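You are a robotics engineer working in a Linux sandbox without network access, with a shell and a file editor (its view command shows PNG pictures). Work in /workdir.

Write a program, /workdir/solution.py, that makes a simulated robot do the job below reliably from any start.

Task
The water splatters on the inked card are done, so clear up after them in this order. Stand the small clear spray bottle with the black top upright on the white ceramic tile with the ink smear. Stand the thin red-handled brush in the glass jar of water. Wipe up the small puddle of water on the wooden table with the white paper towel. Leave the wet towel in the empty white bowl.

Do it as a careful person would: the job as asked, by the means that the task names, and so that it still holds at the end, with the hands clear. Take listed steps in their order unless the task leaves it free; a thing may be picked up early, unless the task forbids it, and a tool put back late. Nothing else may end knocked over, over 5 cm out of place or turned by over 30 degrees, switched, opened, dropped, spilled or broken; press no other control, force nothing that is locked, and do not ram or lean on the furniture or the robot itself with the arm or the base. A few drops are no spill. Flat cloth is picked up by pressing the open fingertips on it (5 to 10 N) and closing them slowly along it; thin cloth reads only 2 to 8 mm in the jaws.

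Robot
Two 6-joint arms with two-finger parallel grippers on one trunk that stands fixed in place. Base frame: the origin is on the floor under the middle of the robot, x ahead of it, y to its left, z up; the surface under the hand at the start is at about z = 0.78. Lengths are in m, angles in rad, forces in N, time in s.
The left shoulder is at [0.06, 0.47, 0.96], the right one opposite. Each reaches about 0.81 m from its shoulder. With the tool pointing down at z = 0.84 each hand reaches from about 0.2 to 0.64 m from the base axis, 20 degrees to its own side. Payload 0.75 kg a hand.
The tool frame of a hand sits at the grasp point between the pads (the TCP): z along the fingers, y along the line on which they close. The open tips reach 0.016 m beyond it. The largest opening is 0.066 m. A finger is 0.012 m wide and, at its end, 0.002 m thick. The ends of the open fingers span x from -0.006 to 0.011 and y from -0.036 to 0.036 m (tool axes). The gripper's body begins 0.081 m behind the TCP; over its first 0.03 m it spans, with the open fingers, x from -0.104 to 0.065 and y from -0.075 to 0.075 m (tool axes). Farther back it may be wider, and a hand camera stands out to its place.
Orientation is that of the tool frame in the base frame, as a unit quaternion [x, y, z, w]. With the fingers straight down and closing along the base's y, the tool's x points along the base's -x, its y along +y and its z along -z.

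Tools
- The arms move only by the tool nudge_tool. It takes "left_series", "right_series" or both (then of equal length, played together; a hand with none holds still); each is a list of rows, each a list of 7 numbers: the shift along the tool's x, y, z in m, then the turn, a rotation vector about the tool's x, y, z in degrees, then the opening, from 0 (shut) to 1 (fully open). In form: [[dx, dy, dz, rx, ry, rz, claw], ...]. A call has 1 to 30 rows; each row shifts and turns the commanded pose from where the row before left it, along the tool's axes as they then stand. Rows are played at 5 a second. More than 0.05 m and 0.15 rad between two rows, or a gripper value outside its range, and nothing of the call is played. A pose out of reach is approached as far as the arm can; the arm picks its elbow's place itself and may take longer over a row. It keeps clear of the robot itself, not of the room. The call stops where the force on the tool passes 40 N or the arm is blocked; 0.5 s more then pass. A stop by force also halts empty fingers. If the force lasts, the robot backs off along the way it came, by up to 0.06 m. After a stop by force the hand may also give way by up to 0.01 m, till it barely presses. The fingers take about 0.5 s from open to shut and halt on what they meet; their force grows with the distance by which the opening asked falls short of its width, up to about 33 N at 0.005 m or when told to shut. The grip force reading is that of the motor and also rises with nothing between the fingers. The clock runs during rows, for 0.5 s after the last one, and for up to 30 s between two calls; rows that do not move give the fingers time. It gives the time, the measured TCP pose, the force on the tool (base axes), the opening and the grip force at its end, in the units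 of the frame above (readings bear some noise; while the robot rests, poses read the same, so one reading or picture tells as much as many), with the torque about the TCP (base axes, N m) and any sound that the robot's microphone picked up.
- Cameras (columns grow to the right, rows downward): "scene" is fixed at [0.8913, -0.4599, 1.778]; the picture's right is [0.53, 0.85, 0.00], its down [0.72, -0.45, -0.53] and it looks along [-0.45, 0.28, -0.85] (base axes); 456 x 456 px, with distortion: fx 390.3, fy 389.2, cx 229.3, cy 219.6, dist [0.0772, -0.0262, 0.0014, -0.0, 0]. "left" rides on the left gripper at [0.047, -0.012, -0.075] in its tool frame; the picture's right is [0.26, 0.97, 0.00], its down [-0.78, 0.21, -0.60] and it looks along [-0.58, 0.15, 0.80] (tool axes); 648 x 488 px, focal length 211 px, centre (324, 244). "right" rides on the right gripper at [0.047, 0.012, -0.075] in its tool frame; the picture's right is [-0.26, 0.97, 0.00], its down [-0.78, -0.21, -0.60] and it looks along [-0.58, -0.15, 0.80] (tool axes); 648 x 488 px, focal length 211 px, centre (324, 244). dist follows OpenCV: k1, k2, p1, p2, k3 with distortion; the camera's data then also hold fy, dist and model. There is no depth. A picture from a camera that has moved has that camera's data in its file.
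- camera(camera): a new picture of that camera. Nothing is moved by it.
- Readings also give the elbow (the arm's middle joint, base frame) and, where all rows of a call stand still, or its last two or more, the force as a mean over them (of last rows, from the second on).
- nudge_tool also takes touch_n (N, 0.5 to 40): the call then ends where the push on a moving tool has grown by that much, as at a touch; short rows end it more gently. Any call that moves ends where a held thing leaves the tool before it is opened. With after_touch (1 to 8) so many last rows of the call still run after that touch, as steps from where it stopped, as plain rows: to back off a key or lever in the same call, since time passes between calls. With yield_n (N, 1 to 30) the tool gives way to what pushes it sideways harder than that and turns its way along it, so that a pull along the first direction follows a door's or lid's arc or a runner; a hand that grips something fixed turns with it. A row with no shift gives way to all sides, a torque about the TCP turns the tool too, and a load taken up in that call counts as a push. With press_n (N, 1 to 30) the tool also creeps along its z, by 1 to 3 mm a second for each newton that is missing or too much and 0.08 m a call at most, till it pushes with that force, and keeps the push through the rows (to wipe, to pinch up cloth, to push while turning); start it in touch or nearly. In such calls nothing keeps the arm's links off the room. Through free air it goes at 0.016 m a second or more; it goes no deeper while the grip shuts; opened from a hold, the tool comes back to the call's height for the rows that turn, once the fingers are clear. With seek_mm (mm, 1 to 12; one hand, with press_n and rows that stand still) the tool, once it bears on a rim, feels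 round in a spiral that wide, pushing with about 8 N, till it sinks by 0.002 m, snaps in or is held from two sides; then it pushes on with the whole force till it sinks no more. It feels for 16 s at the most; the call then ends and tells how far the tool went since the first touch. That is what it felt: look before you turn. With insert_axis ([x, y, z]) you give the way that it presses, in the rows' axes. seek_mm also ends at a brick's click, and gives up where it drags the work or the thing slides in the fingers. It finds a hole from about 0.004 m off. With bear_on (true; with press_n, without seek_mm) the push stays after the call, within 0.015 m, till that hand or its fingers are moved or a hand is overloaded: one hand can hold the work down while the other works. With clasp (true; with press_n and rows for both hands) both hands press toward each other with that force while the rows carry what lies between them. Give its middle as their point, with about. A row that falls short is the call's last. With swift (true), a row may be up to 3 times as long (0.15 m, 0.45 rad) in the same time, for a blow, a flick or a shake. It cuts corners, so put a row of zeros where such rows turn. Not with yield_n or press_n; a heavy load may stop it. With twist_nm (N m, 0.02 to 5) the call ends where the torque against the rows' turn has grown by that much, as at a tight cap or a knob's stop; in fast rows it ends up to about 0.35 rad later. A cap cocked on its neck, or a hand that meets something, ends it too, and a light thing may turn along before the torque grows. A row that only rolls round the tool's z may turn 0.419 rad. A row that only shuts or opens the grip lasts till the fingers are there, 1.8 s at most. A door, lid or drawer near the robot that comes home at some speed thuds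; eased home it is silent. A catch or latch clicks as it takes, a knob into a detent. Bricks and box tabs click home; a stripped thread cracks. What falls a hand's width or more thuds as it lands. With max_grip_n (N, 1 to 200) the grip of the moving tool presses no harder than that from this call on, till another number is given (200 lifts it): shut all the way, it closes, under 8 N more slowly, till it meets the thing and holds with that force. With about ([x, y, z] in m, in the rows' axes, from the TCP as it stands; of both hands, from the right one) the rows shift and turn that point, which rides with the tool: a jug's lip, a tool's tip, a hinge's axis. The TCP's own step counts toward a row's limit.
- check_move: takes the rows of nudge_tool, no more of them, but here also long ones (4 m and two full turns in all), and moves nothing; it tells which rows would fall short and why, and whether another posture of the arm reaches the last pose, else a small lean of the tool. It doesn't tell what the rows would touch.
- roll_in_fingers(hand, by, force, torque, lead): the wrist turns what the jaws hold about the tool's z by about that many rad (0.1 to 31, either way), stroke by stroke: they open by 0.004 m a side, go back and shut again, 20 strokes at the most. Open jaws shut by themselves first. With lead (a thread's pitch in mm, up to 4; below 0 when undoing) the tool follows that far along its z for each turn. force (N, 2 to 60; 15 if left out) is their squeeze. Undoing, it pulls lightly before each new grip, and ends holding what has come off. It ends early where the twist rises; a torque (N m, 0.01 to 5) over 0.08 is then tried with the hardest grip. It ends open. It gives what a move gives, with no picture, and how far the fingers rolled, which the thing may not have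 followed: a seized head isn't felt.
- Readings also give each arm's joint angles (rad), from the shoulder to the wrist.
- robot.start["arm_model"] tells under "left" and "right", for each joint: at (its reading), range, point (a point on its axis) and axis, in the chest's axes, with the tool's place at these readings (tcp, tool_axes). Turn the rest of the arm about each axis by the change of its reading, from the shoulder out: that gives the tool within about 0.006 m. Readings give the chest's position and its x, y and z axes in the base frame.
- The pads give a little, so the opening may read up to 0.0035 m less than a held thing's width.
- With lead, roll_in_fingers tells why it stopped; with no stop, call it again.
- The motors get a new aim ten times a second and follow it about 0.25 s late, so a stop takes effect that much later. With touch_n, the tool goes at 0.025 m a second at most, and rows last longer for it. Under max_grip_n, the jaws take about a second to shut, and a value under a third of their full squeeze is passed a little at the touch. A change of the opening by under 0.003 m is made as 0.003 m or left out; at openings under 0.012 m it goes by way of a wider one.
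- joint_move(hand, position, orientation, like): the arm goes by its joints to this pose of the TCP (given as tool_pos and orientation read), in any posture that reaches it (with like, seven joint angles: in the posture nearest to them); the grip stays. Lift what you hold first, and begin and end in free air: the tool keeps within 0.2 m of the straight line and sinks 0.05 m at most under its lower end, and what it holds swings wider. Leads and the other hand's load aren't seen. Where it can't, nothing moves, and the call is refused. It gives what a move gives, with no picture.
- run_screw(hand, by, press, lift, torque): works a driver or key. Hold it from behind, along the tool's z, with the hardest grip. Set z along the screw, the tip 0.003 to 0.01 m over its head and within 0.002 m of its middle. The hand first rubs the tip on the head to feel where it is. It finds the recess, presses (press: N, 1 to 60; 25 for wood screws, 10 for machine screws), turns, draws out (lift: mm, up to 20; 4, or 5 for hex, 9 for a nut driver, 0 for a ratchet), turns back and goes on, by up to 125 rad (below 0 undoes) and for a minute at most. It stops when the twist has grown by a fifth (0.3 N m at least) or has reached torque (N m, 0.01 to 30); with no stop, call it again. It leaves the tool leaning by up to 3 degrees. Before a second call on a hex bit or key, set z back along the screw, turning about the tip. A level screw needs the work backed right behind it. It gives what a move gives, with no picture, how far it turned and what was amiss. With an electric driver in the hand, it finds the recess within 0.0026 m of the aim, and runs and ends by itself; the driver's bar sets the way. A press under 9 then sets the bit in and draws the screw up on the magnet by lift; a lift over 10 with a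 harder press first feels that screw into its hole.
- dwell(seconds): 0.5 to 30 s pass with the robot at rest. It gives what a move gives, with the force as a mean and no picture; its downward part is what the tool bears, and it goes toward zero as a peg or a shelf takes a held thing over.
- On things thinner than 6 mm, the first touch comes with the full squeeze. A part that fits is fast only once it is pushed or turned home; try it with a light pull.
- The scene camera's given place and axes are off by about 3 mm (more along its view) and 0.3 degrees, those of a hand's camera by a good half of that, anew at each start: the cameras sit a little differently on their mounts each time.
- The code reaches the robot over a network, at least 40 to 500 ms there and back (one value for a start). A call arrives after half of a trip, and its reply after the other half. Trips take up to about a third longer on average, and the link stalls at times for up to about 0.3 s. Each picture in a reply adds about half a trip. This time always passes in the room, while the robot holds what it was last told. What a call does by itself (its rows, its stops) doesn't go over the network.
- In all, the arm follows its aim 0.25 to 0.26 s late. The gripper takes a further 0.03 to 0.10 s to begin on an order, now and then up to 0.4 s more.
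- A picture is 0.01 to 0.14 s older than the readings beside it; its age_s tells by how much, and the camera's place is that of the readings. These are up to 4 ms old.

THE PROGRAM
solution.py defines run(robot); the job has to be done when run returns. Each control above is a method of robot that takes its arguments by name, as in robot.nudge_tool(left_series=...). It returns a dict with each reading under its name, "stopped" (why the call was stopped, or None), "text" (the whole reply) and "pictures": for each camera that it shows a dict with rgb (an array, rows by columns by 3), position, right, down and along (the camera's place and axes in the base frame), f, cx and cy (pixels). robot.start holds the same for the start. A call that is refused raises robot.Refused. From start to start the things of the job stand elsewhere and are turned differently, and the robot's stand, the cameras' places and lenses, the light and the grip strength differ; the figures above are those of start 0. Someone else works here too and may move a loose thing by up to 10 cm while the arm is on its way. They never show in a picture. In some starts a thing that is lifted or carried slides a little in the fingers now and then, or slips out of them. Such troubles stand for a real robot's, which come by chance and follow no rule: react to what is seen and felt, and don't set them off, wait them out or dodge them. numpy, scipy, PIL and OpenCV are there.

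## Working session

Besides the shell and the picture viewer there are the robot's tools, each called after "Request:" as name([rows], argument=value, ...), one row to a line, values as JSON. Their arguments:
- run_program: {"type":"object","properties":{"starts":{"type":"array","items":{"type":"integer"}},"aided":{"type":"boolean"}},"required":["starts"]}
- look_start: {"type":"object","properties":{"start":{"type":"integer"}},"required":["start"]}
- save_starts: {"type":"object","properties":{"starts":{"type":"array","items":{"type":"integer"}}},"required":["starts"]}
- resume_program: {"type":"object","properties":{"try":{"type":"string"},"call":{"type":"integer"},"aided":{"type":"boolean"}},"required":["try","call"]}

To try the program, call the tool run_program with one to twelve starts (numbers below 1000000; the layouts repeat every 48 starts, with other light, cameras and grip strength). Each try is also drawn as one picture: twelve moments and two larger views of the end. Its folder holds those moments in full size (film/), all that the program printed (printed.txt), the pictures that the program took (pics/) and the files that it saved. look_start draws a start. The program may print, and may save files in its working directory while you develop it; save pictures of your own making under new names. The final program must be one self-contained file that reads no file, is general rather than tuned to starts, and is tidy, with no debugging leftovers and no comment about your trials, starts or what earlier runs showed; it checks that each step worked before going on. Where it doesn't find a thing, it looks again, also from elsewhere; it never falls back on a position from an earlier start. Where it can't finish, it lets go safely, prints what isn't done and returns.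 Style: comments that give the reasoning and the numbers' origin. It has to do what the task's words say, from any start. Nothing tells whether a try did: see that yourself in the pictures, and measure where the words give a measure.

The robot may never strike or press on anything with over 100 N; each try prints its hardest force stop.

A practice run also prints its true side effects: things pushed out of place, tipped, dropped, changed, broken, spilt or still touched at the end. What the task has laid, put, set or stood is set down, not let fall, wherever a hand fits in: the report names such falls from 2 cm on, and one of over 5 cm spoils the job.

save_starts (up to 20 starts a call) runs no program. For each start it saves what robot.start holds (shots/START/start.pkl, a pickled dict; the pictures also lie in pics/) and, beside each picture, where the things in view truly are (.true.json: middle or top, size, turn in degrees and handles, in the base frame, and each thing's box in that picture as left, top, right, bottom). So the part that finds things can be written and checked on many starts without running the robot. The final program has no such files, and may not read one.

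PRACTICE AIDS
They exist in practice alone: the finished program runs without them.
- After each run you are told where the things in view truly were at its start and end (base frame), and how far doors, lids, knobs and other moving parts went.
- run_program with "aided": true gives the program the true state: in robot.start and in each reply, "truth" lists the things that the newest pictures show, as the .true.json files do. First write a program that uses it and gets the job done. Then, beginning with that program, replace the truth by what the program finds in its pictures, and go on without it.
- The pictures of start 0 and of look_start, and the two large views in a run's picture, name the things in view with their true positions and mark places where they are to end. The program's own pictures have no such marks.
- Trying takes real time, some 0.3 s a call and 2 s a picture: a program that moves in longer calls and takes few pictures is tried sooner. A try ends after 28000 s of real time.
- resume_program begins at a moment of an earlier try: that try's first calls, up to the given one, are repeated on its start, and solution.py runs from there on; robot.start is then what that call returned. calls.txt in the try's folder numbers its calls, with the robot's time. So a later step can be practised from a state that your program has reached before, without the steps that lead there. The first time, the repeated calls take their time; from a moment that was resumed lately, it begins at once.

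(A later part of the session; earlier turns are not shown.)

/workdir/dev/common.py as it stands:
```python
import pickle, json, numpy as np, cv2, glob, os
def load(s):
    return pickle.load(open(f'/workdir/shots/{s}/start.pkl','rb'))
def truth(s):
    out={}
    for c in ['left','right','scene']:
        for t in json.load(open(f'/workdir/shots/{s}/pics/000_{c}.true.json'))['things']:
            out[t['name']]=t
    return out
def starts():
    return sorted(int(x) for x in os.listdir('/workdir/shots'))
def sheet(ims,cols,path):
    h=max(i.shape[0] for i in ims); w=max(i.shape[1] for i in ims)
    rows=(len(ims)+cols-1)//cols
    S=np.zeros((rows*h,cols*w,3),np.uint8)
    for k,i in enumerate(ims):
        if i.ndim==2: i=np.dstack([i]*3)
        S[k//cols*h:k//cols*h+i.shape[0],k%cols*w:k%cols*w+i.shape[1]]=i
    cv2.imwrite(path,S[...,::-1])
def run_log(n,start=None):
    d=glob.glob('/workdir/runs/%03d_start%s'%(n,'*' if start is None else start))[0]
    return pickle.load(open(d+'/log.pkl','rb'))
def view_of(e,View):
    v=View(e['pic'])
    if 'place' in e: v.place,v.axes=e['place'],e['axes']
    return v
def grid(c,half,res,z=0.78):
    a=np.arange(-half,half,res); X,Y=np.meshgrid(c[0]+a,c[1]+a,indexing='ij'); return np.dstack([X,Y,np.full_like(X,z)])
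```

View /workdir/dev/a.png

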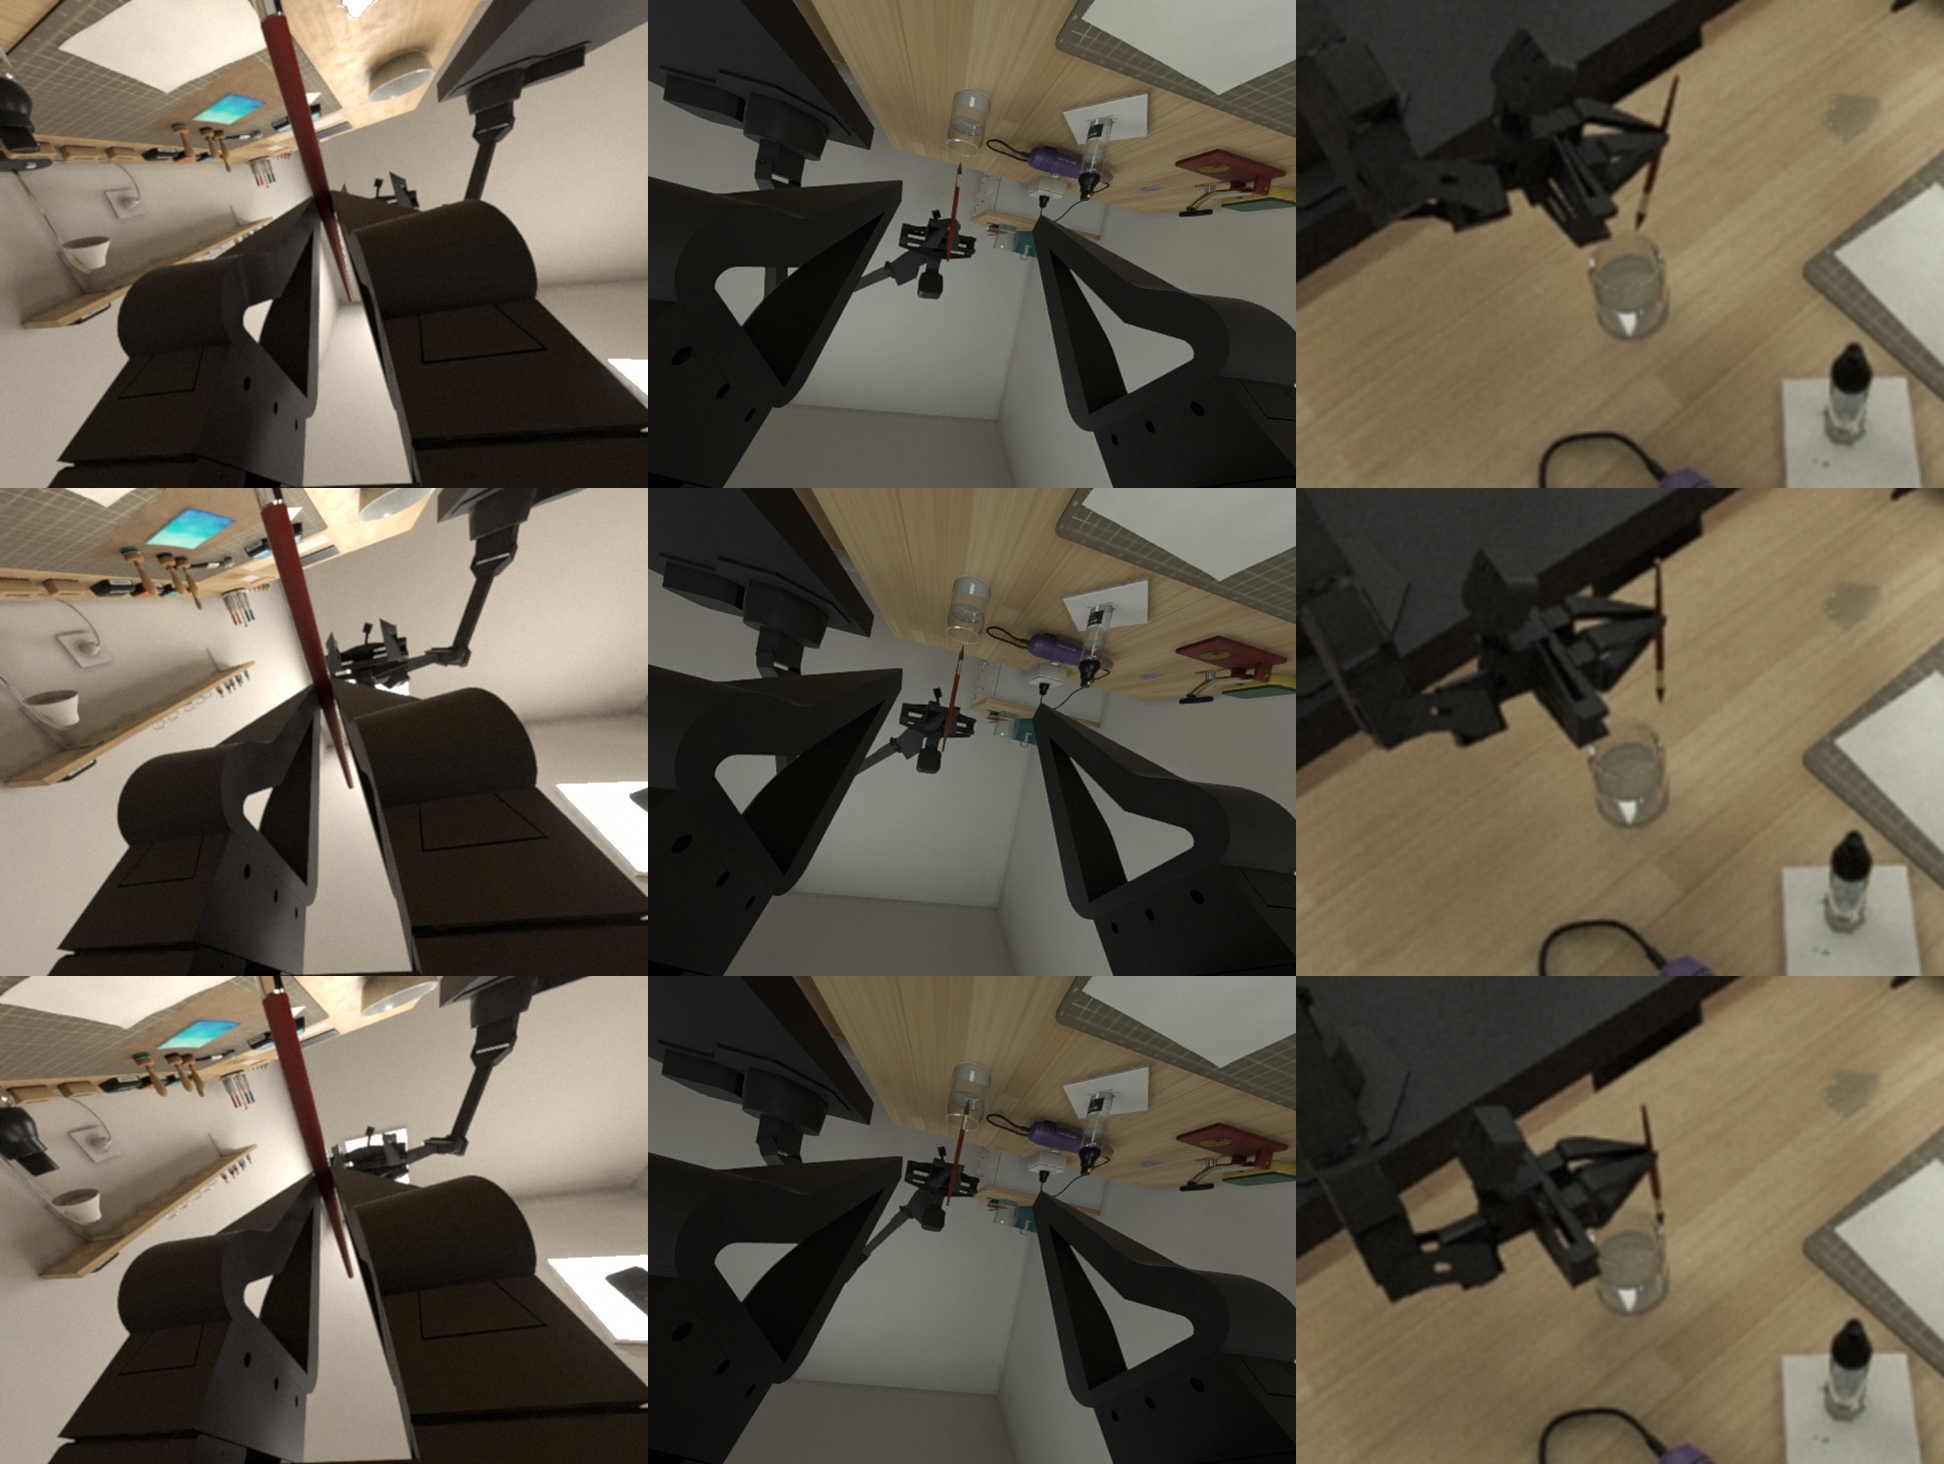

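```bash
cd /workdir/dev; cat p2_find.py
```

```text
# ---------------------------------------------------------------------------------------------------------------------
# Finding the bottle and the brush. Both are rods: round bodies with a foot and an axis.

Rod = namedtuple("Rod", "foot axis score")
# A stretch of a rod, by heights above the foot and radii. A weight below 0 says that it must not have that shade.
Band = namedtuple("Band", "shade heights radii weight")

BOTTLE = [
    Band("black", [0.090, 0.094, 0.098, 0.109, 0.114, 0.122, 0.127],
         [0.0165, 0.0165, 0.016, 0.011, 0.011, 0.007, 0.007], 1.0),  # collar, neck and button
    Band("black", [0.017, 0.024, 0.031], [BOTTLE_RADIUS] * 3, 0.3),  # the label, which does not go all round
    Band("black", [0.058, 0.066, 0.074, 0.082], [BOTTLE_RADIUS] * 4, -0.4),  # the clear body
    Band("black", [0.135, 0.14, 0.15], [0.007] * 3, -0.3),  # the air above the button
]
# The hand that holds the bottle sees little of its top, so there the outline of the clear body counts most.
HELD_BOTTLE = [BOTTLE[0]._replace(weight=0.4), Band("edge", np.linspace(0.005, 0.06, 14), [0.016] * 14, 1.0)]
# A black plug has much the shape of the bottle's top, but it sits on a wide, white socket strip.
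NOT_A_PLUG = Band("grey", [0.03, 0.045, 0.06, 0.075], [0.042] * 4, -0.4)
BRUSH = [  # its foot is the tip of the bristles
    Band("red", np.linspace(0.05, 0.169, 12), np.interp(np.arange(12), [0, 3, 11], [0.0035, 0.004, 0.0018]), 1.0),
    Band("red", [0.036, 0.044, 0.175, 0.183], [0.002] * 4, -0.3),  # the ferrule, and the air beyond the handle
    Band("dim", [0.010, 0.015, 0.020], [0.003, 0.0035, 0.0035], 0.25),  # the bristles, which tell the ends apart
]


def rod_score(view, model, feet, axes):
    """For each of many poses: how well a rod fits the picture (about 1 at best), and how much of it is in sight."""
    def mean(shade, points):
        points = np.stack(points, 1).reshape(len(feet), -1, 3)
        seen = view.sample(view.open, points).mean(1)
        return view.sample(shade, points).mean(1) / np.maximum(seen, 0.3), seen  # a mere glimpse counts for less

    score, sight = 0.0, []
    for band in model:
        centres = feet[:, None] + axes[:, None] * np.asarray(band.heights)[:, None]
        rays = centres - view.place
        side = unit(np.cross(axes[:, None], rays))
        front = np.cross(axes[:, None], side)
        radius = np.asarray(band.radii)[:, None]
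        shade = view.shades[band.shade] * view.open
        if band.weight < 0:
            # Seen along the axis the bands hide each other, so only a view from the side can object.
            sideways = ramp(-(unit(rays) * front).sum(-1).mean(1), 0.2, 0.6)
            flanks = [centres + 0.7 * radius * (front + sign * side) for sign in (1, -1)]
            score = score + band.weight * sideways * mean(shade, flanks)[0]
            continue
        # The outline lies where the lines of sight graze the body, a little toward the camera.
        slant = np.clip(radius / np.maximum(-(rays * front).sum(-1, keepdims=True), 1e-6), 0, 0.9)
        edges = [(slant * front + sign * np.sqrt(1 - slant ** 2) * side)[:, :, None] for sign in (1, -1)]
        if band.shade == "edge":
            score = score + band.weight * mean(shade, [centres + edge[:, :, 0] * radius for edge in edges])[0]
            continue
        # Compare inside with outside, from 1.5 pixels (the lens's blur) off the outline.
        steps = 1.5 * np.linalg.norm(rays, axis=-1, keepdims=True) / view.focal[0] + radius * [0, 0.3, 0.7]
        (inside, seen), (outside, _) = (mean(shade, [centres[:, :, None] + edge * radii[..., None] for edge in edges])
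                                        for radii in (np.maximum(radius - steps, 0), radius + steps))
        score = score + band.weight * (inside - outside)
        sight.append(seen)
    return score, sight[0]


def fit_rod(views, model, pose_of, guesses, spread):
    """The pose that fits all views best: the best of the guesses, refined by the cross-entropy method.

    pose_of turns rows of parameters into feet and axes; spread is how far apart the guesses lie.
    """
    def scores(trials):
        feet, axes = np.broadcast_arrays(*pose_of(trials))
        score, sight = np.moveaxis([rod_score(view, model, feet, axes) for view in views], 1, 0)
        return (score * sight).sum(0) / np.maximum(sight.sum(0), 0.7)

    if len(guesses) == 0:
        return Rod(np.zeros(3), UP, -1.0)
    chance = np.random.default_rng(0)
    guesses = chance.permutation(guesses)[:24000]  # this bounds the time, and the batches bound the memory
    batches = np.array_split(guesses, len(guesses) // 3000 + 1)
    best = guesses[np.argmax(np.concatenate([scores(batch) for batch in batches]))]
    scatter = np.diag(np.square(spread))
    for _ in range(9):
        trials = np.vstack([best, chance.multivariate_normal(best, scatter, 300)])
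        values = scores(trials)
        leaders = trials[np.argsort(-values)[:25]]
        best, scatter = leaders[0], 1.3 * np.cov(leaders.T)
    foot, axis = np.broadcast_arrays(*pose_of(leaders.mean(0)[None]))
    return Rod(foot[0], axis[0], values.max())


def spots(views, shade, height, stride, allowed):
    """Places over which some view shows a shade at that height: the only ones worth a guess."""
    points = GRID[::stride, ::stride] + UP * height
    hits = sum(view.sample(view.shades[shade] * view.open, points) > 0.35 for view in views)
    return points[(hits > 0) & allowed[::stride, ::stride]][:, :2]


def with_headings(places, count):
    return np.c_[np.repeat(places, count, 0), np.tile(np.arange(count) * 2 * np.pi / count, len(places))]


def lying(radius, middle):
    """Poses of a lying rod, from the place of the point at middle from its foot, and its heading."""
    return lambda p: (np.c_[p[:, :2], np.full(len(p), TABLE + radius)] - middle * toward(p[:, 2]), toward(p[:, 2]))


def find_standing_bottle(views, allowed, model=BOTTLE):
    level = TABLE + 0.003  # between the table and the tile's top
    return fit_rod(views, model, lambda p: (np.c_[p, np.full(len(p), level)], UP),
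                   spots(views, "black", 0.1, 2, allowed), [0.004, 0.004])


def find_lying_bottle(views, allowed):
    guesses = with_headings(spots(views, "black", BOTTLE_RADIUS, 3, allowed), 16)
    return fit_rod(views, BOTTLE + [NOT_A_PLUG], lying(BOTTLE_RADIUS, 0.1), guesses, [0.005, 0.005, 0.2])


def find_lying_brush(views, allowed):
    guesses = with_headings(spots(views, "red", 0.004, 1, allowed), 60)
    return fit_rod(views, BRUSH, lying(0.004, 0.11), guesses, [0.005, 0.005, 0.05])


def find_brush_in_jar(views, jar):
    """The brush with its tip anywhere on the jar's floor and its handle anywhere in the jar's mouth."""
    def pose_of(p):
        p = np.clip(p, -JAR_RADIUS - 0.002, JAR_RADIUS + 0.002)
        foot, rim = (np.c_[jar[:2] + part, np.full(len(p), TABLE + z)]
                     for part, z in ((p[:, :2], JAR_FLOOR), (p[:, 2:], JAR_HEIGHT)))
        return foot, unit(rim - foot)

    guesses = np.random.default_rng(0).uniform(-JAR_RADIUS, JAR_RADIUS, (12000, 4))
    return fit_rod(views, BRUSH, pose_of, guesses, [0.004] * 4)


def refind_rod(views, model, rod, shifts, hinge, pivot):
    """A rod near a known pose: moved by up to about each of the shifts, and turned by up to about hinge at pivot."""
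    def pose_of(p):
        p = np.clip(p, -1.3, 1.3)
        rotations = turn(p[:, :1] * hinge)
        return pivot + rotations @ (rod.foot - pivot) + p[:, 1:] @ shifts, rotations @ rod.axis

    guesses = np.random.default_rng(0).uniform(-1, 1, (2000, 1 + len(shifts)))
    return fit_rod(views, model, pose_of, guesses, np.full(1 + len(shifts), 0.25))


# ---------------------------------------------------------------------------------------------------------------------
# Finding the jar, the bowl, the tile and the puddle. For every cell of the table as the thing's middle, each score
# function tells how well a view fits (about 1 at best) and how much of the thing that view would see.

Place = namedtuple("Place", "centre score")


def stencil(radius):
    """The offsets of the cells round a cell, as complex numbers."""
    steps = np.arange(-int(radius / CELL) - 1, int(radius / CELL) + 2) * CELL
    return steps[:, None] + 1j * steps[None, :]


def ring_mean(view, image, inner, outer, height):
    """The mean of an image over a level ring round each cell, and the share of that ring that is in sight."""
    ring = (np.abs(stencil(outer)) >= inner) & (np.abs(stencil(outer)) <= outer)
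    total, seen = (cv2.filter2D(view.sample(layer, GRID + UP * height), -1, (ring / ring.sum()).astype(np.float32),
                                borderType=cv2.BORDER_CONSTANT) for layer in (image * view.free, view.free))
    return total / np.maximum(seen, 0.3), seen


def rim_score(view, radius, height):
    """How well edges follow a level circle. A rim may be bright or dark: squaring the gradient drops its sign."""
    points = GRID + UP * height
    seen = shrink(view.sample(view.free, points) > 0.99, 3)
    slope = np.dot(np.dstack(np.gradient(view.sample(view.shades["light"], points))), [1, 1j])
    grain = seen * slope ** 2 / (blur(np.abs(slope) ** 2, 1) + 0.02 ** 2)  # 0.02 is the pictures' noise
    offsets = stencil(radius + 2 * CELL)
    ring = ramp(np.abs(np.abs(offsets) - radius), 2 * CELL, 0.5 * CELL)
    kernel = ring / ring.sum() * np.exp(2j * np.angle(offsets))
    return sum(cv2.filter2D(part(grain).astype(np.float32), -1, part(kernel).astype(np.float32))
               for part in (np.real, np.imag))


def jar_score(view):
    """A greyish disc of water, with the circles of the mouth, the water line and the base one above the other."""
    shades = view.shades
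    glassy = (ramp(shades["pale"], 0.1, 0.35) * ramp(shades["light"], -0.8, -0.55)
              * (1 - shades["purple"]) * (1 - shades["blue"]))
    inside, sight = ring_mean(view, glassy, 0, JAR_RADIUS, WATER_HEIGHT)
    outside = ring_mean(view, glassy, JAR_RADIUS, JAR_RADIUS + 0.015, WATER_HEIGHT)[0]
    mouth, water, base = (rim_score(view, *rim) for rim in ((0.033, JAR_HEIGHT), (0.031, WATER_HEIGHT), (0.032, 0.003)))
    return (inside - outside + (mouth + (water + base) / 2)) / 2, sight


def bowl_score(view):
    """A white disc with a rim."""
    inside, sight = ring_mean(view, view.shades["grey"], 0, BOWL_RADIUS, BOWL_HEIGHT)
    outside = ring_mean(view, view.shades["grey"], BOWL_RADIUS, BOWL_RADIUS + 0.015, BOWL_HEIGHT)[0]
    return (inside - outside + rim_score(view, BOWL_RADIUS, BOWL_HEIGHT)) / 2, sight


def tile_score(view):
    """A white patch with blue ink in its middle. Without the ink, which the bottle may hide, it scores half."""
    glaze = view.shades["grey"] * ramp(view.shades["light"], -0.5, -0.3)
    inside, sight = ring_mean(view, glaze, 0, TILE_HALF, TILE_HEIGHT)
    outside = ring_mean(view, glaze, 1.15 * TILE_HALF, 1.5 * TILE_HALF, TILE_HEIGHT)[0]
    smear = ring_mean(view, view.shades["blue"], 0, 0.03, TILE_HEIGHT)[0]
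    border = ring_mean(view, view.shades["white"], 0.035, 0.05, TILE_HEIGHT)[0]
    return (inside - outside) * ramp(smear, -0.04, 0.04) * ramp(border, 0.2, 0.6), sight


def puddle_score(view):
    """A wet patch some 6 cm across with plain wood all round, and not as dark as a solid thing would be."""
    wet = np.clip(view.shades["wet"], -0.3, 0.45)  # water reads about 0.35
    inside, sight = ring_mean(view, wet, 0, 0.022, 0)
    outside = ring_mean(view, wet, 0.04, 0.06, 0)[0]
    strange = ring_mean(view, ramp(np.abs(view.shades["wet"]), 0.25, 0.5), 0.04, 0.06, 0)[0]
    solid = ring_mean(view, ramp(view.shades["light"], -0.2, -0.35), 0, 0.022, 0)[0]
    return (inside - outside) / 0.35 * ramp(strange + solid, 0.5, 0.1), sight


PLACE_SCORES = {"jar": jar_score, "bowl": bowl_score, "tile": tile_score, "puddle": puddle_score}


def place_map(views, name):
    """The mean score over the views, and their number, for each cell. Views flatter than 30 degrees fade out."""
    scores, sights = np.moveaxis([PLACE_SCORES[name](view) for view in views], 1, 0)
    sights = sights * [ramp(unit(view.place - GRID)[..., 2], 0.25, 0.5) for view in views]
    return (scores * sights).sum(0) / np.maximum(sights.sum(0), 0.7), sights.sum(0)


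def peak(scores):
    return Place(GRID[np.unravel_index(np.argmax(scores), scores.shape)], scores.max())


# ---------------------------------------------------------------------------------------------------------------------
# Finding what has no fixed shape: the towel and the water

Sheet = namedtuple("Sheet", "centre score mask")  # the score is its area


def chart(views, shade, height=0.0):
    """A shade seen from above (NaN where nothing sees). The least of all views is taken, which does away with glare."""
    points = GRID + UP * height
    return np.fmin.reduce([np.where((view.sample(view.free, points) > 0.99) & (unit(view.place - points)[..., 2] > 0.4),
                                    view.sample(view.shades[shade], points), np.nan) for view in views])


def largest_sheet(mask):
    """The largest patch that is not larger than the open towel (0.2 by 0.14 m) with a quarter to spare."""
    labels, count = ndimage.label(grow(shrink(mask, 5), 5))  # the opening removes the mat's white lines
    patches = [ndimage.binary_fill_holes(labels == label) for label in range(1, count + 1)]
    patches = [patch for patch in patches if patch.sum() * CELL ** 2 < 0.036]
    if not patches:
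        return Sheet(None, 0.0, None)
    mask = max(patches, key=np.sum)
    return Sheet(GRID[mask].mean(0), mask.sum() * CELL ** 2, mask)


def find_creases(view, bowl):
    """White paper in a white bowl shows only by its folds; on the empty floor the light changes far more gently."""
    points = GRID + UP * BOWL_HEIGHT / 2
    slope = np.hypot(*np.gradient(view.sample(blur(view.shades["light"], 1), points)))
    floor = shrink(view.sample(view.open, points) > 0.99, 7) & (apart(GRID, bowl) < 0.055)
    return largest_sheet(grow((slope > 0.07) & floor, 7))


def find_water(view, wood):
    """The wet cells among those of bare wood, and the cells that this view can judge.

    The boards differ in colour as much as wet and dry do, so each cell is compared with its neighbours along the grain.
    """
    pale, light = (view.sample(view.shades[shade], GRID) for shade in ("pale", "light"))
    paper = grow(shrink(blur(pale, 1) > 0.55, 5), 15)  # with its shadow
    bare = wood & shrink(view.sample(view.free, GRID) > 0.99, 5) & ~paper
    bare &= bare.sum(1, keepdims=True) > 50  # twice the puddle's width, so that a row's median is dry

    def excess(image, window):
        result = np.zeros_like(image)
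        for row in np.flatnonzero(bare.any(1)):
            values = image[row, bare[row]]
            result[row, bare[row]] = values - ndimage.median_filter(values, window, mode="nearest")
        return blur(result, 1)

    # Water is greyer than the wood but not brighter. A window of 18 cm shows a puddle, taken at half its contrast;
    # one of 6 cm follows the wood more closely and so shows fainter, small rests.
    broad, small = (excess(pale, window) - 2 * np.maximum(excess(light, window), 0) for window in (71, 25))
    return bare & ((broad > 0.11) | (small > 0.06)), bare
```

```bash
cd /workdir/dev; cat b.sh; cat dbg.py; cat p3_arm.py; sh b.sh
```

```text
cd /workdir/dev; cat p1_base.py p2_find.py p3_arm.py p4_job.py > clean.py; cat clean.py dbg.py > full.py
if [ "$1" = clean ]; then cp clean.py ../solution.py; else cp full.py ../solution.py; fi
python -c "import full"


# ---------------- debugging hooks (not part of the final file)
import pickle, time, traceback
np.set_printoptions(precision=3, suppress=True, linewidth=250)
REC = []; TRUE = {}; HOOK = []
class Proxy:
    def __init__(s, robot): s.r = robot; s.start = robot.start; s.Refused = robot.Refused; s.keep('start', {}, robot.start)
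    def keep(s, name, kw, rep):
        for t in rep.get('truth') or []: TRUE[t['name']] = t
        rep = dict(rep); rep['pictures'] = {c: {k: v for k, v in p.items() if k != 'rgb'} for c, p in (rep.get('pictures') or {}).items()}
        REC.append((name, kw, rep))
    def __getattr__(s, name):
        def call(**kw):
            rep = getattr(s.r, name)(**kw); s.keep(name, kw, rep); return rep
        return call
def wrap(owner, name, after):
    f = getattr(owner, name) if owner else globals()[name]
    def g(*a, **k):
        try: r = f(*a, **k)
        except Trouble as e:
            if name in ('move', 'jaws'): after(None, *a, **k)
            raise
        after(r, *a, **k)
        for h in HOOK: h(name, r, a, k)
        return r
    setattr(owner, name, g) if owner else globals().__setitem__(name, g)
def state(s):
    r = [x[2] for x in REC if 'clock' in x[2] and s.side + '_force' in x[2]][-1]
    return '#%d %.0fs %s' % (len(REC) - 1, r['clock'], s.side[0]), 'q%s F%s o%.4f' % (s.joints.round(1), np.round(r[s.side + '_force']).astype(int), s.opening)
def _move(r, s, tcp, axes=None, *a, **k):
    p, A = s.pose(); h, t = state(s)
    print(h, 'move', tcp, 'err', np.round((p - tcp) * 1e3).astype(int), '' if axes is None else '%.1f' % (np.linalg.norm(turn_of(axes.T @ A)) / DEG), 'lean %.0f' % (np.arccos(-A[2, 2]) / DEG), t)
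wrap(Arm, 'move', _move)
wrap(Arm, 'jaws', lambda r, s, *a, **k: print(state(s)[0], 'jaws', a, k, s.pose()[0], state(s)[1]))
if 0: wrap(None, 'align', lambda r, *a: print('   align %.2f' % r[2], (r[0][:3] * 1e3).round(0), (r[0][3:] / DEG).round(1)))
wrap(Arm, 'calibrate', lambda r, s, *a: print('   faults', s.side[0], (s.faults[:9] / DEG).round(1), (s.faults[9:] * 1e3).round(0)))
NAMES = dict(bottle='mister bottle', brush='round brush', jar='water jar', bowl='water dish', tile='palette tile', towel='paper towel')
def tr(name):
    t = TRUE.get(NAMES.get(name)); return '' if not t else 'TRUE %s yaw %s tilt %s z %s' % (t['centre'], t.get('yaw'), t.get('tilt'), t.get('foot_top_z', t.get('top_z')))
wrap(Job, 'note', lambda r, s, name, f: print('   #%d note' % (len(REC) - 1), name, r, '%.3f' % f.score, s.last_seen.get(name), getattr(f, 'axis', ''), tr(name)))
def _refind(r, views, model, rod, *a):
    n = 'brush' if model is BRUSH else 'bottle'; c = 0.0515 if n == 'bottle' else 0.086
    print('   #%d refind' % (len(REC) - 1), n, '%.2f' % r.score, 'c', r.foot + c * r.axis, 'foot', r.foot, 'd', ((r.foot - rod.foot) * 1e3).round(0), 'ang %.1f' % (np.arccos(min(1, r.axis @ rod.axis)) / DEG), 'tilt %.0f' % (np.arccos(min(1, r.axis[2])) / DEG), tr(n))
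wrap(None, 'refind_rod', _refind)
def _feel(r, s, *a):
    name = s.load.name; r = s.load.rod; t = TRUE.get(NAMES[name]); arm = s.load[0]; p, A = arm.pose()
    if t: print('   INHAND', name, ((A.T @ (t['centre'] - p + arm.faults[9:12])) * 1e3).round(0), 'belief', ((r.foot + r.axis * (0.0515 if name == 'bottle' else 0.086)) * 1e3).round(0), 'tilt %.0f' % (np.arccos((A @ r.axis)[2]) / DEG))
wrap(Job, 'check_seat', _feel)
wrap(Job, 'look_for_water', lambda r, s: print('   water', s.water.sum() * CELL ** 2 * 1e4))
EYES = []
def _eyes(kind):
    def f(r, s, *a):
        L = s.load
        EYES.append(dict(kind=kind, views=[(len(REC) - len(r) + i, v.place, v.axes, np.packbits(v.open > 0.5), v.wood) for i, v in enumerate(r)], true=dict(TRUE), seen=dict(s.last_seen),
                         posts={k: tuple(p) for k, p in s.posts.items()}, masks={} if s.wood is None else dict(not_wood=np.packbits(~s.wood), look_alikes=np.packbits(s.look_alikes), water=np.packbits(s.water)),
                         args=a, load=L and (L.name, L.rod and tuple(L.rod), L.arm.pose())))
    return f
wrap(Job, 'all_eyes', _eyes('eyes')); wrap(Job, 'overlook', _eyes('over'))
_run = run
def run(robot):
    t0 = time.process_time()
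    try: _run(Proxy(robot))
    except EOFError: raise
    except Exception: print(traceback.format_exc())
    finally:
        print('cpu %.0f calls %d' % (time.process_time() - t0, len(REC)))
        if type(robot).__name__ != 'Replay': pickle.dump(REC, open('rec.pkl', 'wb')); pickle.dump(EYES, open('eyes.pkl', 'wb')); print(' ' * 3000)
# ---------------------------------------------------------------------------------------------------------------------
# The arms

# A hull round one finger, in tool axes from the face of its pad.
FINGER = np.array([[0.012, 0, 0.017], [-0.007, 0, 0.017], [-0.016, 0, -0.04], [-0.016, 0, -0.085],
                   [0.022, 0.003, -0.02], [0.028, 0.025, -0.037], [0.028, 0.05, -0.06], [0, 0.05, -0.085]])
# The two edges of the fingertips. The front one is the lower when the lean is above 0.
TIP_FRONT, TIP_BACK = np.array([0.011, 0, 0.016]), np.array([-0.006, 0, 0.016])


def fingers(opening):
    return [(FINGER + [0, opening / 2, 0]) * [1, side, 1] for side in (1, -1)]


def hand_points(opening):
    """Points on the outside of the hand, in tool axes."""
    half = np.array(box((-0.015, 0.018), [opening / 2 + 0.015], [-0.01])  # fingers
                    + box((-0.025, 0, 0.028), [opening / 2 + 0.03], (-0.035, -0.055))  # their roots
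                    + box((-0.03, 0, 0.03), (0.015, 0.045, 0.077), (-0.072, -0.095))  # their rail
                    + box([0.067], [0.022], (-0.068, -0.088))  # camera
                    + box((-0.11, -0.085, -0.06), [0.026], (-0.095, -0.135))  # the body's long side
                    + box((-0.04, 0.04), [0.035], (-0.15, -0.19, -0.23)))  # wrist
    return np.vstack([half, half * [1, -1, 1]])


def wrist(tcp, axes):
    return tcp - WRIST * axes[:, 2]


class Arm:
    """One arm, moved to poses (TCP, tool axes) of the scene camera's frame in spite of its faulty readings."""

    JOINTS = [0, 1, 3, 4, 5, 6]  # the third of the seven readings belongs to no joint and stays 0
    # How large the faults may be. Together they make up the 2 to 6 degrees and few millimetres of the description.
    FAULT_SIZES = np.r_[np.array([1.5, 1.5, 1.5, 4, 3, 3]) * DEG,  # offsets of the joints
                        [1.5 * DEG] * 3,  # give of shoulder, elbow and wrist under gravity, per m of lever
                        [0.012, 0.012, 0.004],  # shift of the scene camera's frame: 3 mm and 0.3 degrees at 1.2 m
                        [0.002] * 3]  # seat of the hand camera

    def __init__(self, robot, side):
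        self.robot, self.side = robot, side
        model, chest = robot.start["arm_model"][side], np.array(robot.start["chest position"])
        self.zero, self.limits, hinges, pins = (np.array(model[key])[self.JOINTS]
                                                for key in ("at", "range", "axis", "point"))
        self.hinges, self.pins = unit(hinges), pins + chest
        self.shoulder = self.pins[1]
        self.zero_tcp = np.array(model["tcp"]) + chest
        self.zero_axes = Rotation.from_matrix(np.transpose(model["tool_axes"])).as_matrix()
        self.faults = np.zeros(15)
        self.fixes = []  # where the camera was seen to be, at which joint readings
        self.claw = 1.0
        self.drag = np.array([0, 0.3, 0, 0, 0, 0])  # which way friction holds each joint back, from -1 to 1
        self.read(robot.start)
        view = View(robot.start["pictures"][side])
        axes = Rotation.from_quat(robot.start[side + "_orientation"]).as_matrix()
        self.mount = axes.T @ (view.place - robot.start[side + "_tool_pos"]), axes.T @ view.axes
        self.wood = view.wood

    def read(self, reply):
        self.joints = np.array(reply[self.side + "_joint angles"])[self.JOINTS]
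        self.opening = reply[self.side + "_opening"]
        self.elbow = np.array(reply[self.side + "_elbow"])

    # Where the arm is

    def nominal(self, joints):
        """TCP, tool axes and Jacobian as the robot itself reckons them."""
        axes, shift, hinges, pins = np.eye(3), np.zeros(3), [], []
        for hinge, pin, rotation in zip(self.hinges, self.pins, turn(self.hinges * (joints - self.zero)[:, None])):
            hinges.append(axes @ hinge)
            pins.append(axes @ pin + shift)
            axes, shift = axes @ rotation, shift + axes @ (pin - rotation @ pin)
        tcp = axes @ self.zero_tcp + shift
        return tcp, axes @ self.zero_axes, np.hstack([np.cross(hinges, tcp - np.array(pins)), hinges]).T

    def actual(self, joints, faults=None):
        """The same with the faults put in."""
        faults = self.faults if faults is None else faults
        lever = self.nominal(joints)[2][2]
        give = np.array([0, faults[6], faults[7], faults[8], faults[8], 0])
        tcp, axes, jacobian = self.nominal(joints + faults[:6] - give * lever)
        return tcp + faults[9:12], axes, jacobian

    def pose(self):
        return self.actual(self.joints)[:2]

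    def bodies(self):
        """Hulls round hand, fingers, upper arm and forearm (6 cm thick), to mask them out of other cameras' views."""
        tcp, axes = self.pose()
        link = np.array(box(*[(-0.03, 0.03)] * 3))
        hand = hand_points(self.opening)
        return ([tcp + part @ axes.T for part in [hand[hand[:, 2] < -0.06]] + fingers(self.opening)]
                + [np.vstack([self.elbow + link, end + link]) for end in (self.shoulder, wrist(tcp, axes))])

    def lens(self, joints, faults):
        tcp, axes, _ = self.actual(joints, faults)
        return tcp + axes @ (self.mount[0] + faults[12:]), axes @ self.mount[1]

    def look(self, reply=None):
        """A view of the hand's camera, without the fingers."""
        view = View((reply or self.robot.camera(camera=self.side))["pictures"][self.side], self.wood)
        view.place, view.axes = self.mount
        view = view.without(fingers(self.opening))
        view.joints = self.joints
        view.place, view.axes = self.lens(self.joints, self.faults)
        return view

    def calibrate(self, views, scene):
        """Learn the faults from these views and correct their poses. The first time, the doubt narrows in rounds."""
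        earlier = self.fixes
        for shift, spin in [(0.004, 1.0)] if earlier else [(0.02, 6.0), (0.008, 2.0), (0.004, 1.0)]:
            self.fixes = list(earlier)
            for view in views:
                change, spread, match = align(view, scene, np.diag([shift] * 3 + [spin * DEG] * 3) ** 2)
                if match > 0.45:  # pictures that are not in register hardly correlate
                    seen = view.moved(change)
                    # The fit knows nothing of play in the joints or of things' thickness, so it is trusted less.
                    noise = 4 * spread + np.diag([0.0015] * 3 + [0.4 * DEG] * 3) ** 2
                    self.fixes.append((view.joints, seen.place, seen.axes, np.linalg.inv(noise)))
            self.refit()
            for view in views:
                view.place, view.axes = self.lens(view.joints, self.faults)

    def refit(self):
        """Least squares over all fixes; those that disagree count less and less (six errors square to 6 on average)."""
        for tolerance in (1e4, 100, 20, 10, 10):
            information = np.diag(self.FAULT_SIZES ** -2)
            pull = -information @ self.faults
            for joints, place, axes, weight in self.fixes:
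                poses = [self.lens(joints, self.faults + nudge) for nudge in np.eye(16, 15) * 1e-4]
                misses = np.array([np.r_[place - p, turn_of(axes @ a.T)] for p, a in poses])
                miss, slope = misses[15], (misses[15] - misses[:15]) / 1e-4
                weight = weight / (1 + miss @ weight @ miss / tolerance)
                information, pull = information + slope @ weight @ slope.T, pull + slope @ weight @ miss
            self.faults = self.faults + np.linalg.solve(information, pull)

    # What it can reach

    def solve(self, tcp, axes, joints):
        """Joint readings for a pose, by damped Newton steps from the given ones; None if there are none."""
        for _ in range(25):
            now, now_axes, jacobian = self.actual(joints)
            miss = np.r_[tcp - now, turn_of(axes @ now_axes.T)]
            if np.abs(miss).max() < 3e-4:
                return joints
            step = jacobian.T @ np.linalg.solve(jacobian @ jacobian.T + 1e-4 * np.eye(6), miss)
            joints = np.clip(joints + step * min(1, 0.5 / np.abs(step).max()), *self.limits.T)
        return None

    def bearing(self, point):
        return heading_of(point - self.shoulder)

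    def span(self, tcp, axes):
        return np.linalg.norm(wrist(tcp, axes) - self.shoulder)

    def posture(self, tcp, axes):
        """Joint readings for a pose, always with the elbow up and the wrist bent down, so that no move flips them."""
        joints = np.array([self.bearing(wrist(tcp, axes)) * self.hinges[0, 2], 0.3, 1.5, 0, 1.0, 0])
        rest = self.actual(joints)[1].T @ axes
        roll = np.arctan2(rest[1, 0] - rest[0, 1], rest[0, 0] + rest[1, 1])
        joints[5] = roll * np.sign(self.hinges[5] @ self.zero_axes[:, 2])
        return self.solve(tcp, axes, np.clip(joints, *self.limits.T))

    def strain(self, tcp, axes):
        """A cost for poses near the arm's limits and singular postures: 0 is at ease, 1 begins to be awkward."""
        joints = self.posture(tcp, axes) if self.span(tcp, axes) < 0.63 else None  # upper arm plus forearm
        if joints is None:
            return np.inf
        room = np.minimum(joints - self.limits[:, 0], self.limits[:, 1] - joints).min()
        excess = [(1.1 - joints[2]) / 0.2,  # a straightening elbow, at which the joints' friction ...
                  (0.85 - joints[2]) / 0.05,  # ... soon reads as a force near the 40 N that stops a call
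                  (joints[2] - 2.3) / 0.15,  # a folded elbow
                  (0.4 - joints[4]) / 0.15,  # a straight wrist
                  (abs(joints[3]) - 1.2) / 0.4,  # a twisted forearm
                  (0.3 - room) / 0.1,  # any joint near its end
                  (0.2 - apart(wrist(tcp, axes), self.shoulder)) / 0.04]  # the wrist near the arm's own base
        return (np.maximum(excess, 0) ** 2).sum()

    # Moving

    def command(self, joints):
        """The pose to ask for so that the soft joints come to rest at these readings.

        The numbers are the joints' lag behind their command in degrees, as their own readings give it. The shoulder
        bears the arm, so its friction and its sag grow with the lever.
        """
        lever = abs(self.nominal(joints)[2][2, 1])
        friction = np.array([0.25, 0.5 + 1.3 * lever, 0.5, 0.3, 0.35, 0.2])
        sag = np.array([0, 2.4 * lever - 0.5, 0, 0, 0, 0])
        return self.nominal(joints + (self.drag * friction - sag) * DEG)[:2]

    def play(self, rows, **options):
        """Play rows, 30 to a call. Any stop (force, a blocked arm, a lost load) is trouble."""
        for first in range(0, len(rows), 30):
            series = {self.side + "_series": np.array(rows[first:first + 30]).tolist()}
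            reply = self.robot.nudge_tool(**series, **options)
            self.read(reply)
            if reply["stopped"]:
                raise Trouble(reply["stopped"])

    def move(self, tcp, axes=None, step=0.025, claw=None):
        """Take the TCP straight to a pose, by step a row, while the wrist turns the way that its joints allow."""
        here, here_axes = self.pose()
        axes = here_axes if axes is None else axes
        begin, end = self.joints, self.posture(tcp, axes)
        if end is None:
            raise Trouble("a pose is out of reach")
        self.claw = self.claw if claw is None else claw
        count = int(max(np.linalg.norm(tcp - here) / step, np.abs(end - begin).max() / 0.12,
                        np.linalg.norm(turn_of(here_axes.T @ axes)) / 0.11)) + 1
        rows, before, (last, last_axes) = [], begin, self.command(begin)
        for part in np.arange(1, count + 1) / count:
            between = begin + part * (end - begin)
            joints = self.solve(here + part * (tcp - here), self.actual(between)[1], between)
            joints = between if joints is None else joints
            self.drag = np.clip(self.drag + (joints - before) / (0.2 * DEG), -1, 1)  # friction reverses with the joint
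            point, point_axes = self.command(joints)
            shift, spin = point - last, turn_of(last_axes.T @ point_axes)
            parts = int(max(np.linalg.norm(shift) / 0.045, np.linalg.norm(spin) / 0.14)) + 1  # within a row's limits
            rows += [np.r_[(last_axes @ turn(spin * i / parts)).T @ shift / parts, spin / parts / DEG, self.claw]
                     for i in range(parts)]
            before, last, last_axes = joints, point, point_axes
        self.play(rows)

    def settle(self, tcp, axes, step):
        """Move, and correct what friction leaves over, down to 3 mm."""
        for _ in range(3):
            self.move(tcp, axes, step)
            if np.linalg.norm(tcp - self.pose()[0]) < 0.003:
                break

    def jaws(self, claw, rows, press=None, **options):
        """Bring the jaws to claw in the course of so many rows, pressing straight down meanwhile if asked to."""
        if press:
            options.update(press_n=press, insert_axis=(-self.pose()[1][2]).tolist())
        begin = claw if claw == self.claw else np.clip(self.opening / FULL_OPENING, 0, 1)
        # Under 12 mm the gripper makes small changes by way of a wider opening, which would let go.
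        values = [value for value in np.linspace(begin, claw, rows + 1)[1:-1] if value * FULL_OPENING > 0.012]
        self.claw = claw
        self.play([np.r_[np.zeros(6), value] for value in values + [claw, claw]], **options)

    def touch_down(self, force):
        """Creep down until the hand sinks no more. Friction drowns the force reading, so the height has to tell."""
        for index in range(12):  # a free hand sinks 2 mm a call or more
            height = self.pose()[0][2]
            self.jaws(self.claw, 4, press=force)
            if index and self.pose()[0][2] > height - 0.0007:  # the first call may only take up the friction
                return
        raise Trouble("the hand meets nothing to rest on")
```

Request:
run_program(starts=[130], aided=true)

```text
start 130: the program ran to its end; ended at 366 s after 163 calls; force stops 0; side effects: none; picture: runs/021_start130/film.png
truly, at the start (base frame, m): mister bottle middle [0.42, -0.2, 0.831], turned -90.0 degrees; palette tile middle [0.65, -0.289, 0.783], turned -132.0 degrees; round brush middle [0.31, -0.406, 0.784], turned -128.0 degrees; water jar middle [0.426, -0.343, 0.823], turned 59.0 degrees; paper towel middle [0.62, -0.104, 0.784], its own corners [[0.525, -0.026, 0.785], [0.512, -0.163, 0.784], [0.716, -0.182, 0.785], [0.729, -0.045, 0.787]], 100% lying open; water dish middle [0.336, 0.265, 0.803], turned -45.0 degrees; spray button middle [0.42, -0.2, 0.904], slid to -0.0 (shut 0.0, open 0.006); spray top middle [0.42, -0.2, 0.843], turned -90.0 degrees; card offcut middle [0.566, 0.237, 0.783], its own corners [[0.578, 0.281, 0.783], [0.522, 0.225, 0.783], [0.554, 0.193, 0.783], [0.61, 0.25, 0.783]], 100% lying open; heat tool switch middle [0.65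, -0.43, 0.834], slid to 0.0 (shut 0.0, open 0.012)
truly, at the end (base frame, m): mister bottle middle [0.639, -0.283, 0.838], turned -98.0 degrees; palette tile middle [0.65, -0.289, 0.783], turned -132.0 degrees; round brush middle [0.415, -0.36, 0.859], turned 68.0 degrees; water jar middle [0.426, -0.345, 0.823], turned 59.0 degrees; paper towel middle [0.327, 0.268, 0.798], its own corners [[0.294, 0.29, 0.793], [0.285, 0.228, 0.816], [0.348, 0.241, 0.817], [0.358, 0.326, 0.802]], 33% lying open; water dish middle [0.336, 0.265, 0.803], turned -45.0 degrees
truly, parts that move: spray button slides from 0 (shut) to 6 (open) mm: -0 at the start, -0 to -0 on the way, -0 at the end; heat tool switch slides from 0 (shut) to 12 (open) mm: 0 at the start, 0 to 0 on the way, 0 at the end; embossing press lever turns from -18 (shut) to 0 (open) degrees: -18 at the start, -18 to -18 on the way, -18 at the end
```

```bash
cd /workdir/dev; grep -n -E "refind brush|INHAND brush|note jar|note brush|Trouble" ../runs/021_start130/printed.txt | cut -c1-220; cat rp.py; cat r1.py
```

```text
14:   #18 note jar True 0.632 [ 0.42  -0.333  0.78 ]  TRUE [0.426, -0.343, 0.823] yaw 59.0 tilt 0 z [0.78, 0.866]
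17:   #18 note brush True 0.762 [ 0.299 -0.401  0.78 ] [0.617 0.787 0.   ] TRUE [0.31, -0.406, 0.784] yaw -128.0 tilt 0 z [0.78, 0.788]
55:   #53 note jar True 0.699 [ 0.423 -0.333  0.78 ]  TRUE [0.426, -0.343, 0.823] yaw 59.0 tilt 0 z [0.78, 0.866]
56:   #53 note brush True 0.947 [ 0.303 -0.395  0.78 ] [0.619 0.786 0.   ] TRUE [0.31, -0.406, 0.784] yaw -128.0 tilt 0 z [0.78, 0.788]
59:   #56 refind brush 0.96 c [ 0.304 -0.395  0.784] foot [ 0.251 -0.462  0.784] d [0. 1. 0.] ang 0.4 tilt 90 TRUE [0.31, -0.406, 0.784] yaw -128.0 tilt 0 z [0.78, 0.788]
61:   #58 refind brush 0.94 c [ 0.305 -0.395  0.784] foot [ 0.252 -0.463  0.784] d [ 1. -1.  0.] ang 0.0 tilt 90 TRUE [0.31, -0.406, 0.784] yaw -128.0 tilt 0 z [0.78, 0.788]
63:   #60 refind brush 0.90 c [ 0.306 -0.395  0.784] foot [ 0.252 -0.462  0.784] d [0. 1. 0.] ang 0.1 tilt 90 TRUE [0.31, -0.406, 0.784] yaw -128.0 tilt 0 z [0.78, 0.788]
72:   #71 note jar True 0.664 [ 0.42  -0.335  0.78 ]  TRUE [0.426, -0.343, 0.823] yaw 59.0 tilt 0 z [0.78, 0.866]
73:   #71 refind brush 0.75 c [ 0.426 -0.307  0.968] foot [ 0.419 -0.344  0.891] d [ -7. -29.  -9.] ang 9.9 tilt 26 TRUE [0.433, -0.303, 0.979] yaw -102.0 tilt 75 z [0.894, 1.063]
74:   INHAND brush [29.  3. 10.] belief [37.  0.  8.] tilt 24
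76:   #75 note jar True 0.641 [ 0.42  -0.333  0.78 ]  TRUE [0.426, -0.343, 0.823] yaw 59.0 tilt 0 z [0.78, 0.866]
77:   #75 refind brush 0.65 c [ 0.42  -0.308  0.962] foot [ 0.416 -0.337  0.881] d [ -6. -17.  -1.] ang 5.0 tilt 20 TRUE [0.428, -0.302, 0.974] yaw -101.0 tilt 83 z [0.888, 1.06]
78:   INHAND brush [28.  3.  9.] belief [37.  0.  6.] tilt 18
80:   #79 note jar True 0.573 [ 0.418 -0.33   0.78 ]  TRUE [0.426, -0.343, 0.823] yaw 59.0 tilt 0 z [0.78, 0.866]
81:   #79 refind brush 0.43 c [ 0.422 -0.316  0.92 ] foot [ 0.418 -0.347  0.84 ] d [ -6. -18.   1.] ang 7.8 tilt 21 TRUE [0.429, -0.311, 0.952] yaw -114.0 tilt 87 z [0.866, 1.038]
82:   INHAND brush [7. 4. 8.] belief [37.  0.  6.] tilt 14
90:   #87 note jar True 0.595 [ 0.423 -0.335  0.78 ]  TRUE [0.426, -0.345, 0.823] yaw 59.0 tilt 0 z [0.78, 0.866]
91:   #87 note brush True 0.776 [ 0.409 -0.349  0.78 ] [-0.176 -0.512  0.841] TRUE [0.415, -0.36, 0.859] yaw 68.0 tilt 117 z [0.783, 0.935]
154:   #162 note jar True 0.613 [ 0.423 -0.335  0.78 ]  TRUE [0.426, -0.345, 0.823] yaw 59.0 tilt 0 z [0.78, 0.866]
155:   #162 note brush True 0.816 [ 0.41  -0.349  0.78 ] [-0.16  -0.508  0.846] TRUE [0.415, -0.36, 0.859] yaw 68.0 tilt 117 z [0.783, 0.935]
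# offline replay of a recorded run
import pickle,glob,cv2,sys,numpy as np,io,contextlib
from common import sheet
import full; from full import *
def rundir(n,s=None): return sorted(glob.glob('/workdir/runs/%03d_start%s'%(n,'*' if s is None else s)))[0]
def rec(d): return pickle.load(open(d+'/rec.pkl','rb'))
def files(d,R): return dict(zip([i for i,r in enumerate(R) if r[0]=='camera'],sorted(glob.glob(d+'/pics/*.png'))[3:]))
def reply(d,R,i):
    rep=dict(R[i][2]); rep['pictures']={c:dict(p,rgb=cv2.imread(files(d,R)[i] if i else d+'/pics/000_%s.png'%c)[...,::-1].copy()) for c,p in rep['pictures'].items()}; return rep
class Replay:
    replay=True
    class Refused(Exception): pass
    def __init__(s,d,upto=1e9): s.d=d; s.R=rec(d); s.i=0; s.start=reply(d,s.R,0); s.upto=upto
    def __getattr__(s,name):
        def call(**kw):
            s.i+=1
            if s.i>=len(s.R) or s.i>s.upto or s.R[s.i][0]!=name or kw.get('camera')!=s.R[s.i][1].get('camera'): raise EOFError('diverged at %d'%s.i)
            return reply(s.d,s.R,s.i)
        return call
def replay(d,hook=None,upto=1e9,quiet=True):
    full.REC.clear(); full.HOOK[:]=[hook] if hook else []
    try:
        with contextlib.redirect_stdout(io.StringIO()) if quiet else contextlib.nullcontext(): full.run(Replay(d,upto))
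    except EOFError as e: print(e)
def eyes(d,want=lambda e:True):
    R=rec(d); F=files(d,R); p=d+'/eyes.pkl'
    import os
    if not os.path.exists(p): p='/workdir/dev/eyes/'+os.path.basename(d)+'.pkl'
    for e in pickle.load(open(p,'rb')):
        if not want(e): continue
        vs=[]
        for i,pl,ax,op,wood in e['views']:
            pic=dict(list(R[i][2]['pictures'].values())[0],rgb=cv2.imread(F[i])[...,::-1].copy()); v=View(pic,wood); v.place,v.axes=pl,ax
            v.open=np.unpackbits(op)[:v.open.size].reshape(v.open.shape).astype(np.float32); v.free=v.free*v.open; vs.append(v)
        yield dict(e,views=vs,idx=e['views'][-1][0],masks={k:np.unpackbits(m)[:GRID[...,0].size].reshape(GRID.shape[:2])>0 for k,m in e['masks'].items()})
def rundirs(*ns): return [d for n in ns for d in sorted(glob.glob('/workdir/runs/%03d_start*'%n),key=lambda d:int(d.split('start')[1]))]
def crop(v,c,half=0.09,size=220,rods=(),model=None):
    p=v.project(np.array([c]))[0]; h=half*v.focal[0]/max(np.dot(c-v.place,v.axes[:,2]),0.02); k=size/2/h
    M=np.array([[k,0,size/2-k*p[0]],[0,k,size/2-k*p[1]]]); im=cv2.warpAffine((v.rgb*(0.6+0.4*v.open[...,None])+[0,0,40]*(1-v.open[...,None])).astype(np.uint8),M,(size,size),flags=cv2.INTER_CUBIC)
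    for rod,col in zip(rods,[(0,255,0),(255,0,0)]):
        for b in model:
            if b.weight<0: continue
            for hh,r in zip(b.heights,b.radii):
                cc=rod.foot+rod.axis*hh; sd=unit(np.cross(rod.axis,cc-v.place))
                for q in v.project(np.array([cc+sd*r,cc-sd*r])): cv2.circle(im,tuple(int(x) for x in M@[q[0],q[1],1]),1,col,-1)
    return im
from rp import *
import rp
class R2(Replay):
    def __getattr__(s,name):
        f=Replay.__getattr__(s,name)
        def call(**kw):
            r=f(**kw); old=s.R[s.i][1]
            for k in kw:
                if 'series' in k:
                    a,b=np.array(kw[k]),np.array(old.get(k,[[0]*7]))
                    if a.shape!=b.shape or np.abs(a-b)[:,:3].max()>3e-4: print('DIFF',s.i,k,a.shape,b.shape,np.abs(a.sum(0)-b.sum(0)).round(3),file=sys.stderr)
            return r
        return call
R2.__name__='Replay'; rp.Replay=R2
buf=io.StringIO()
with contextlib.redirect_stdout(buf): replay(rundir(int(sys.argv[1]),sys.argv[2]),quiet=False)
print(buf.getvalue()[-900:])
```

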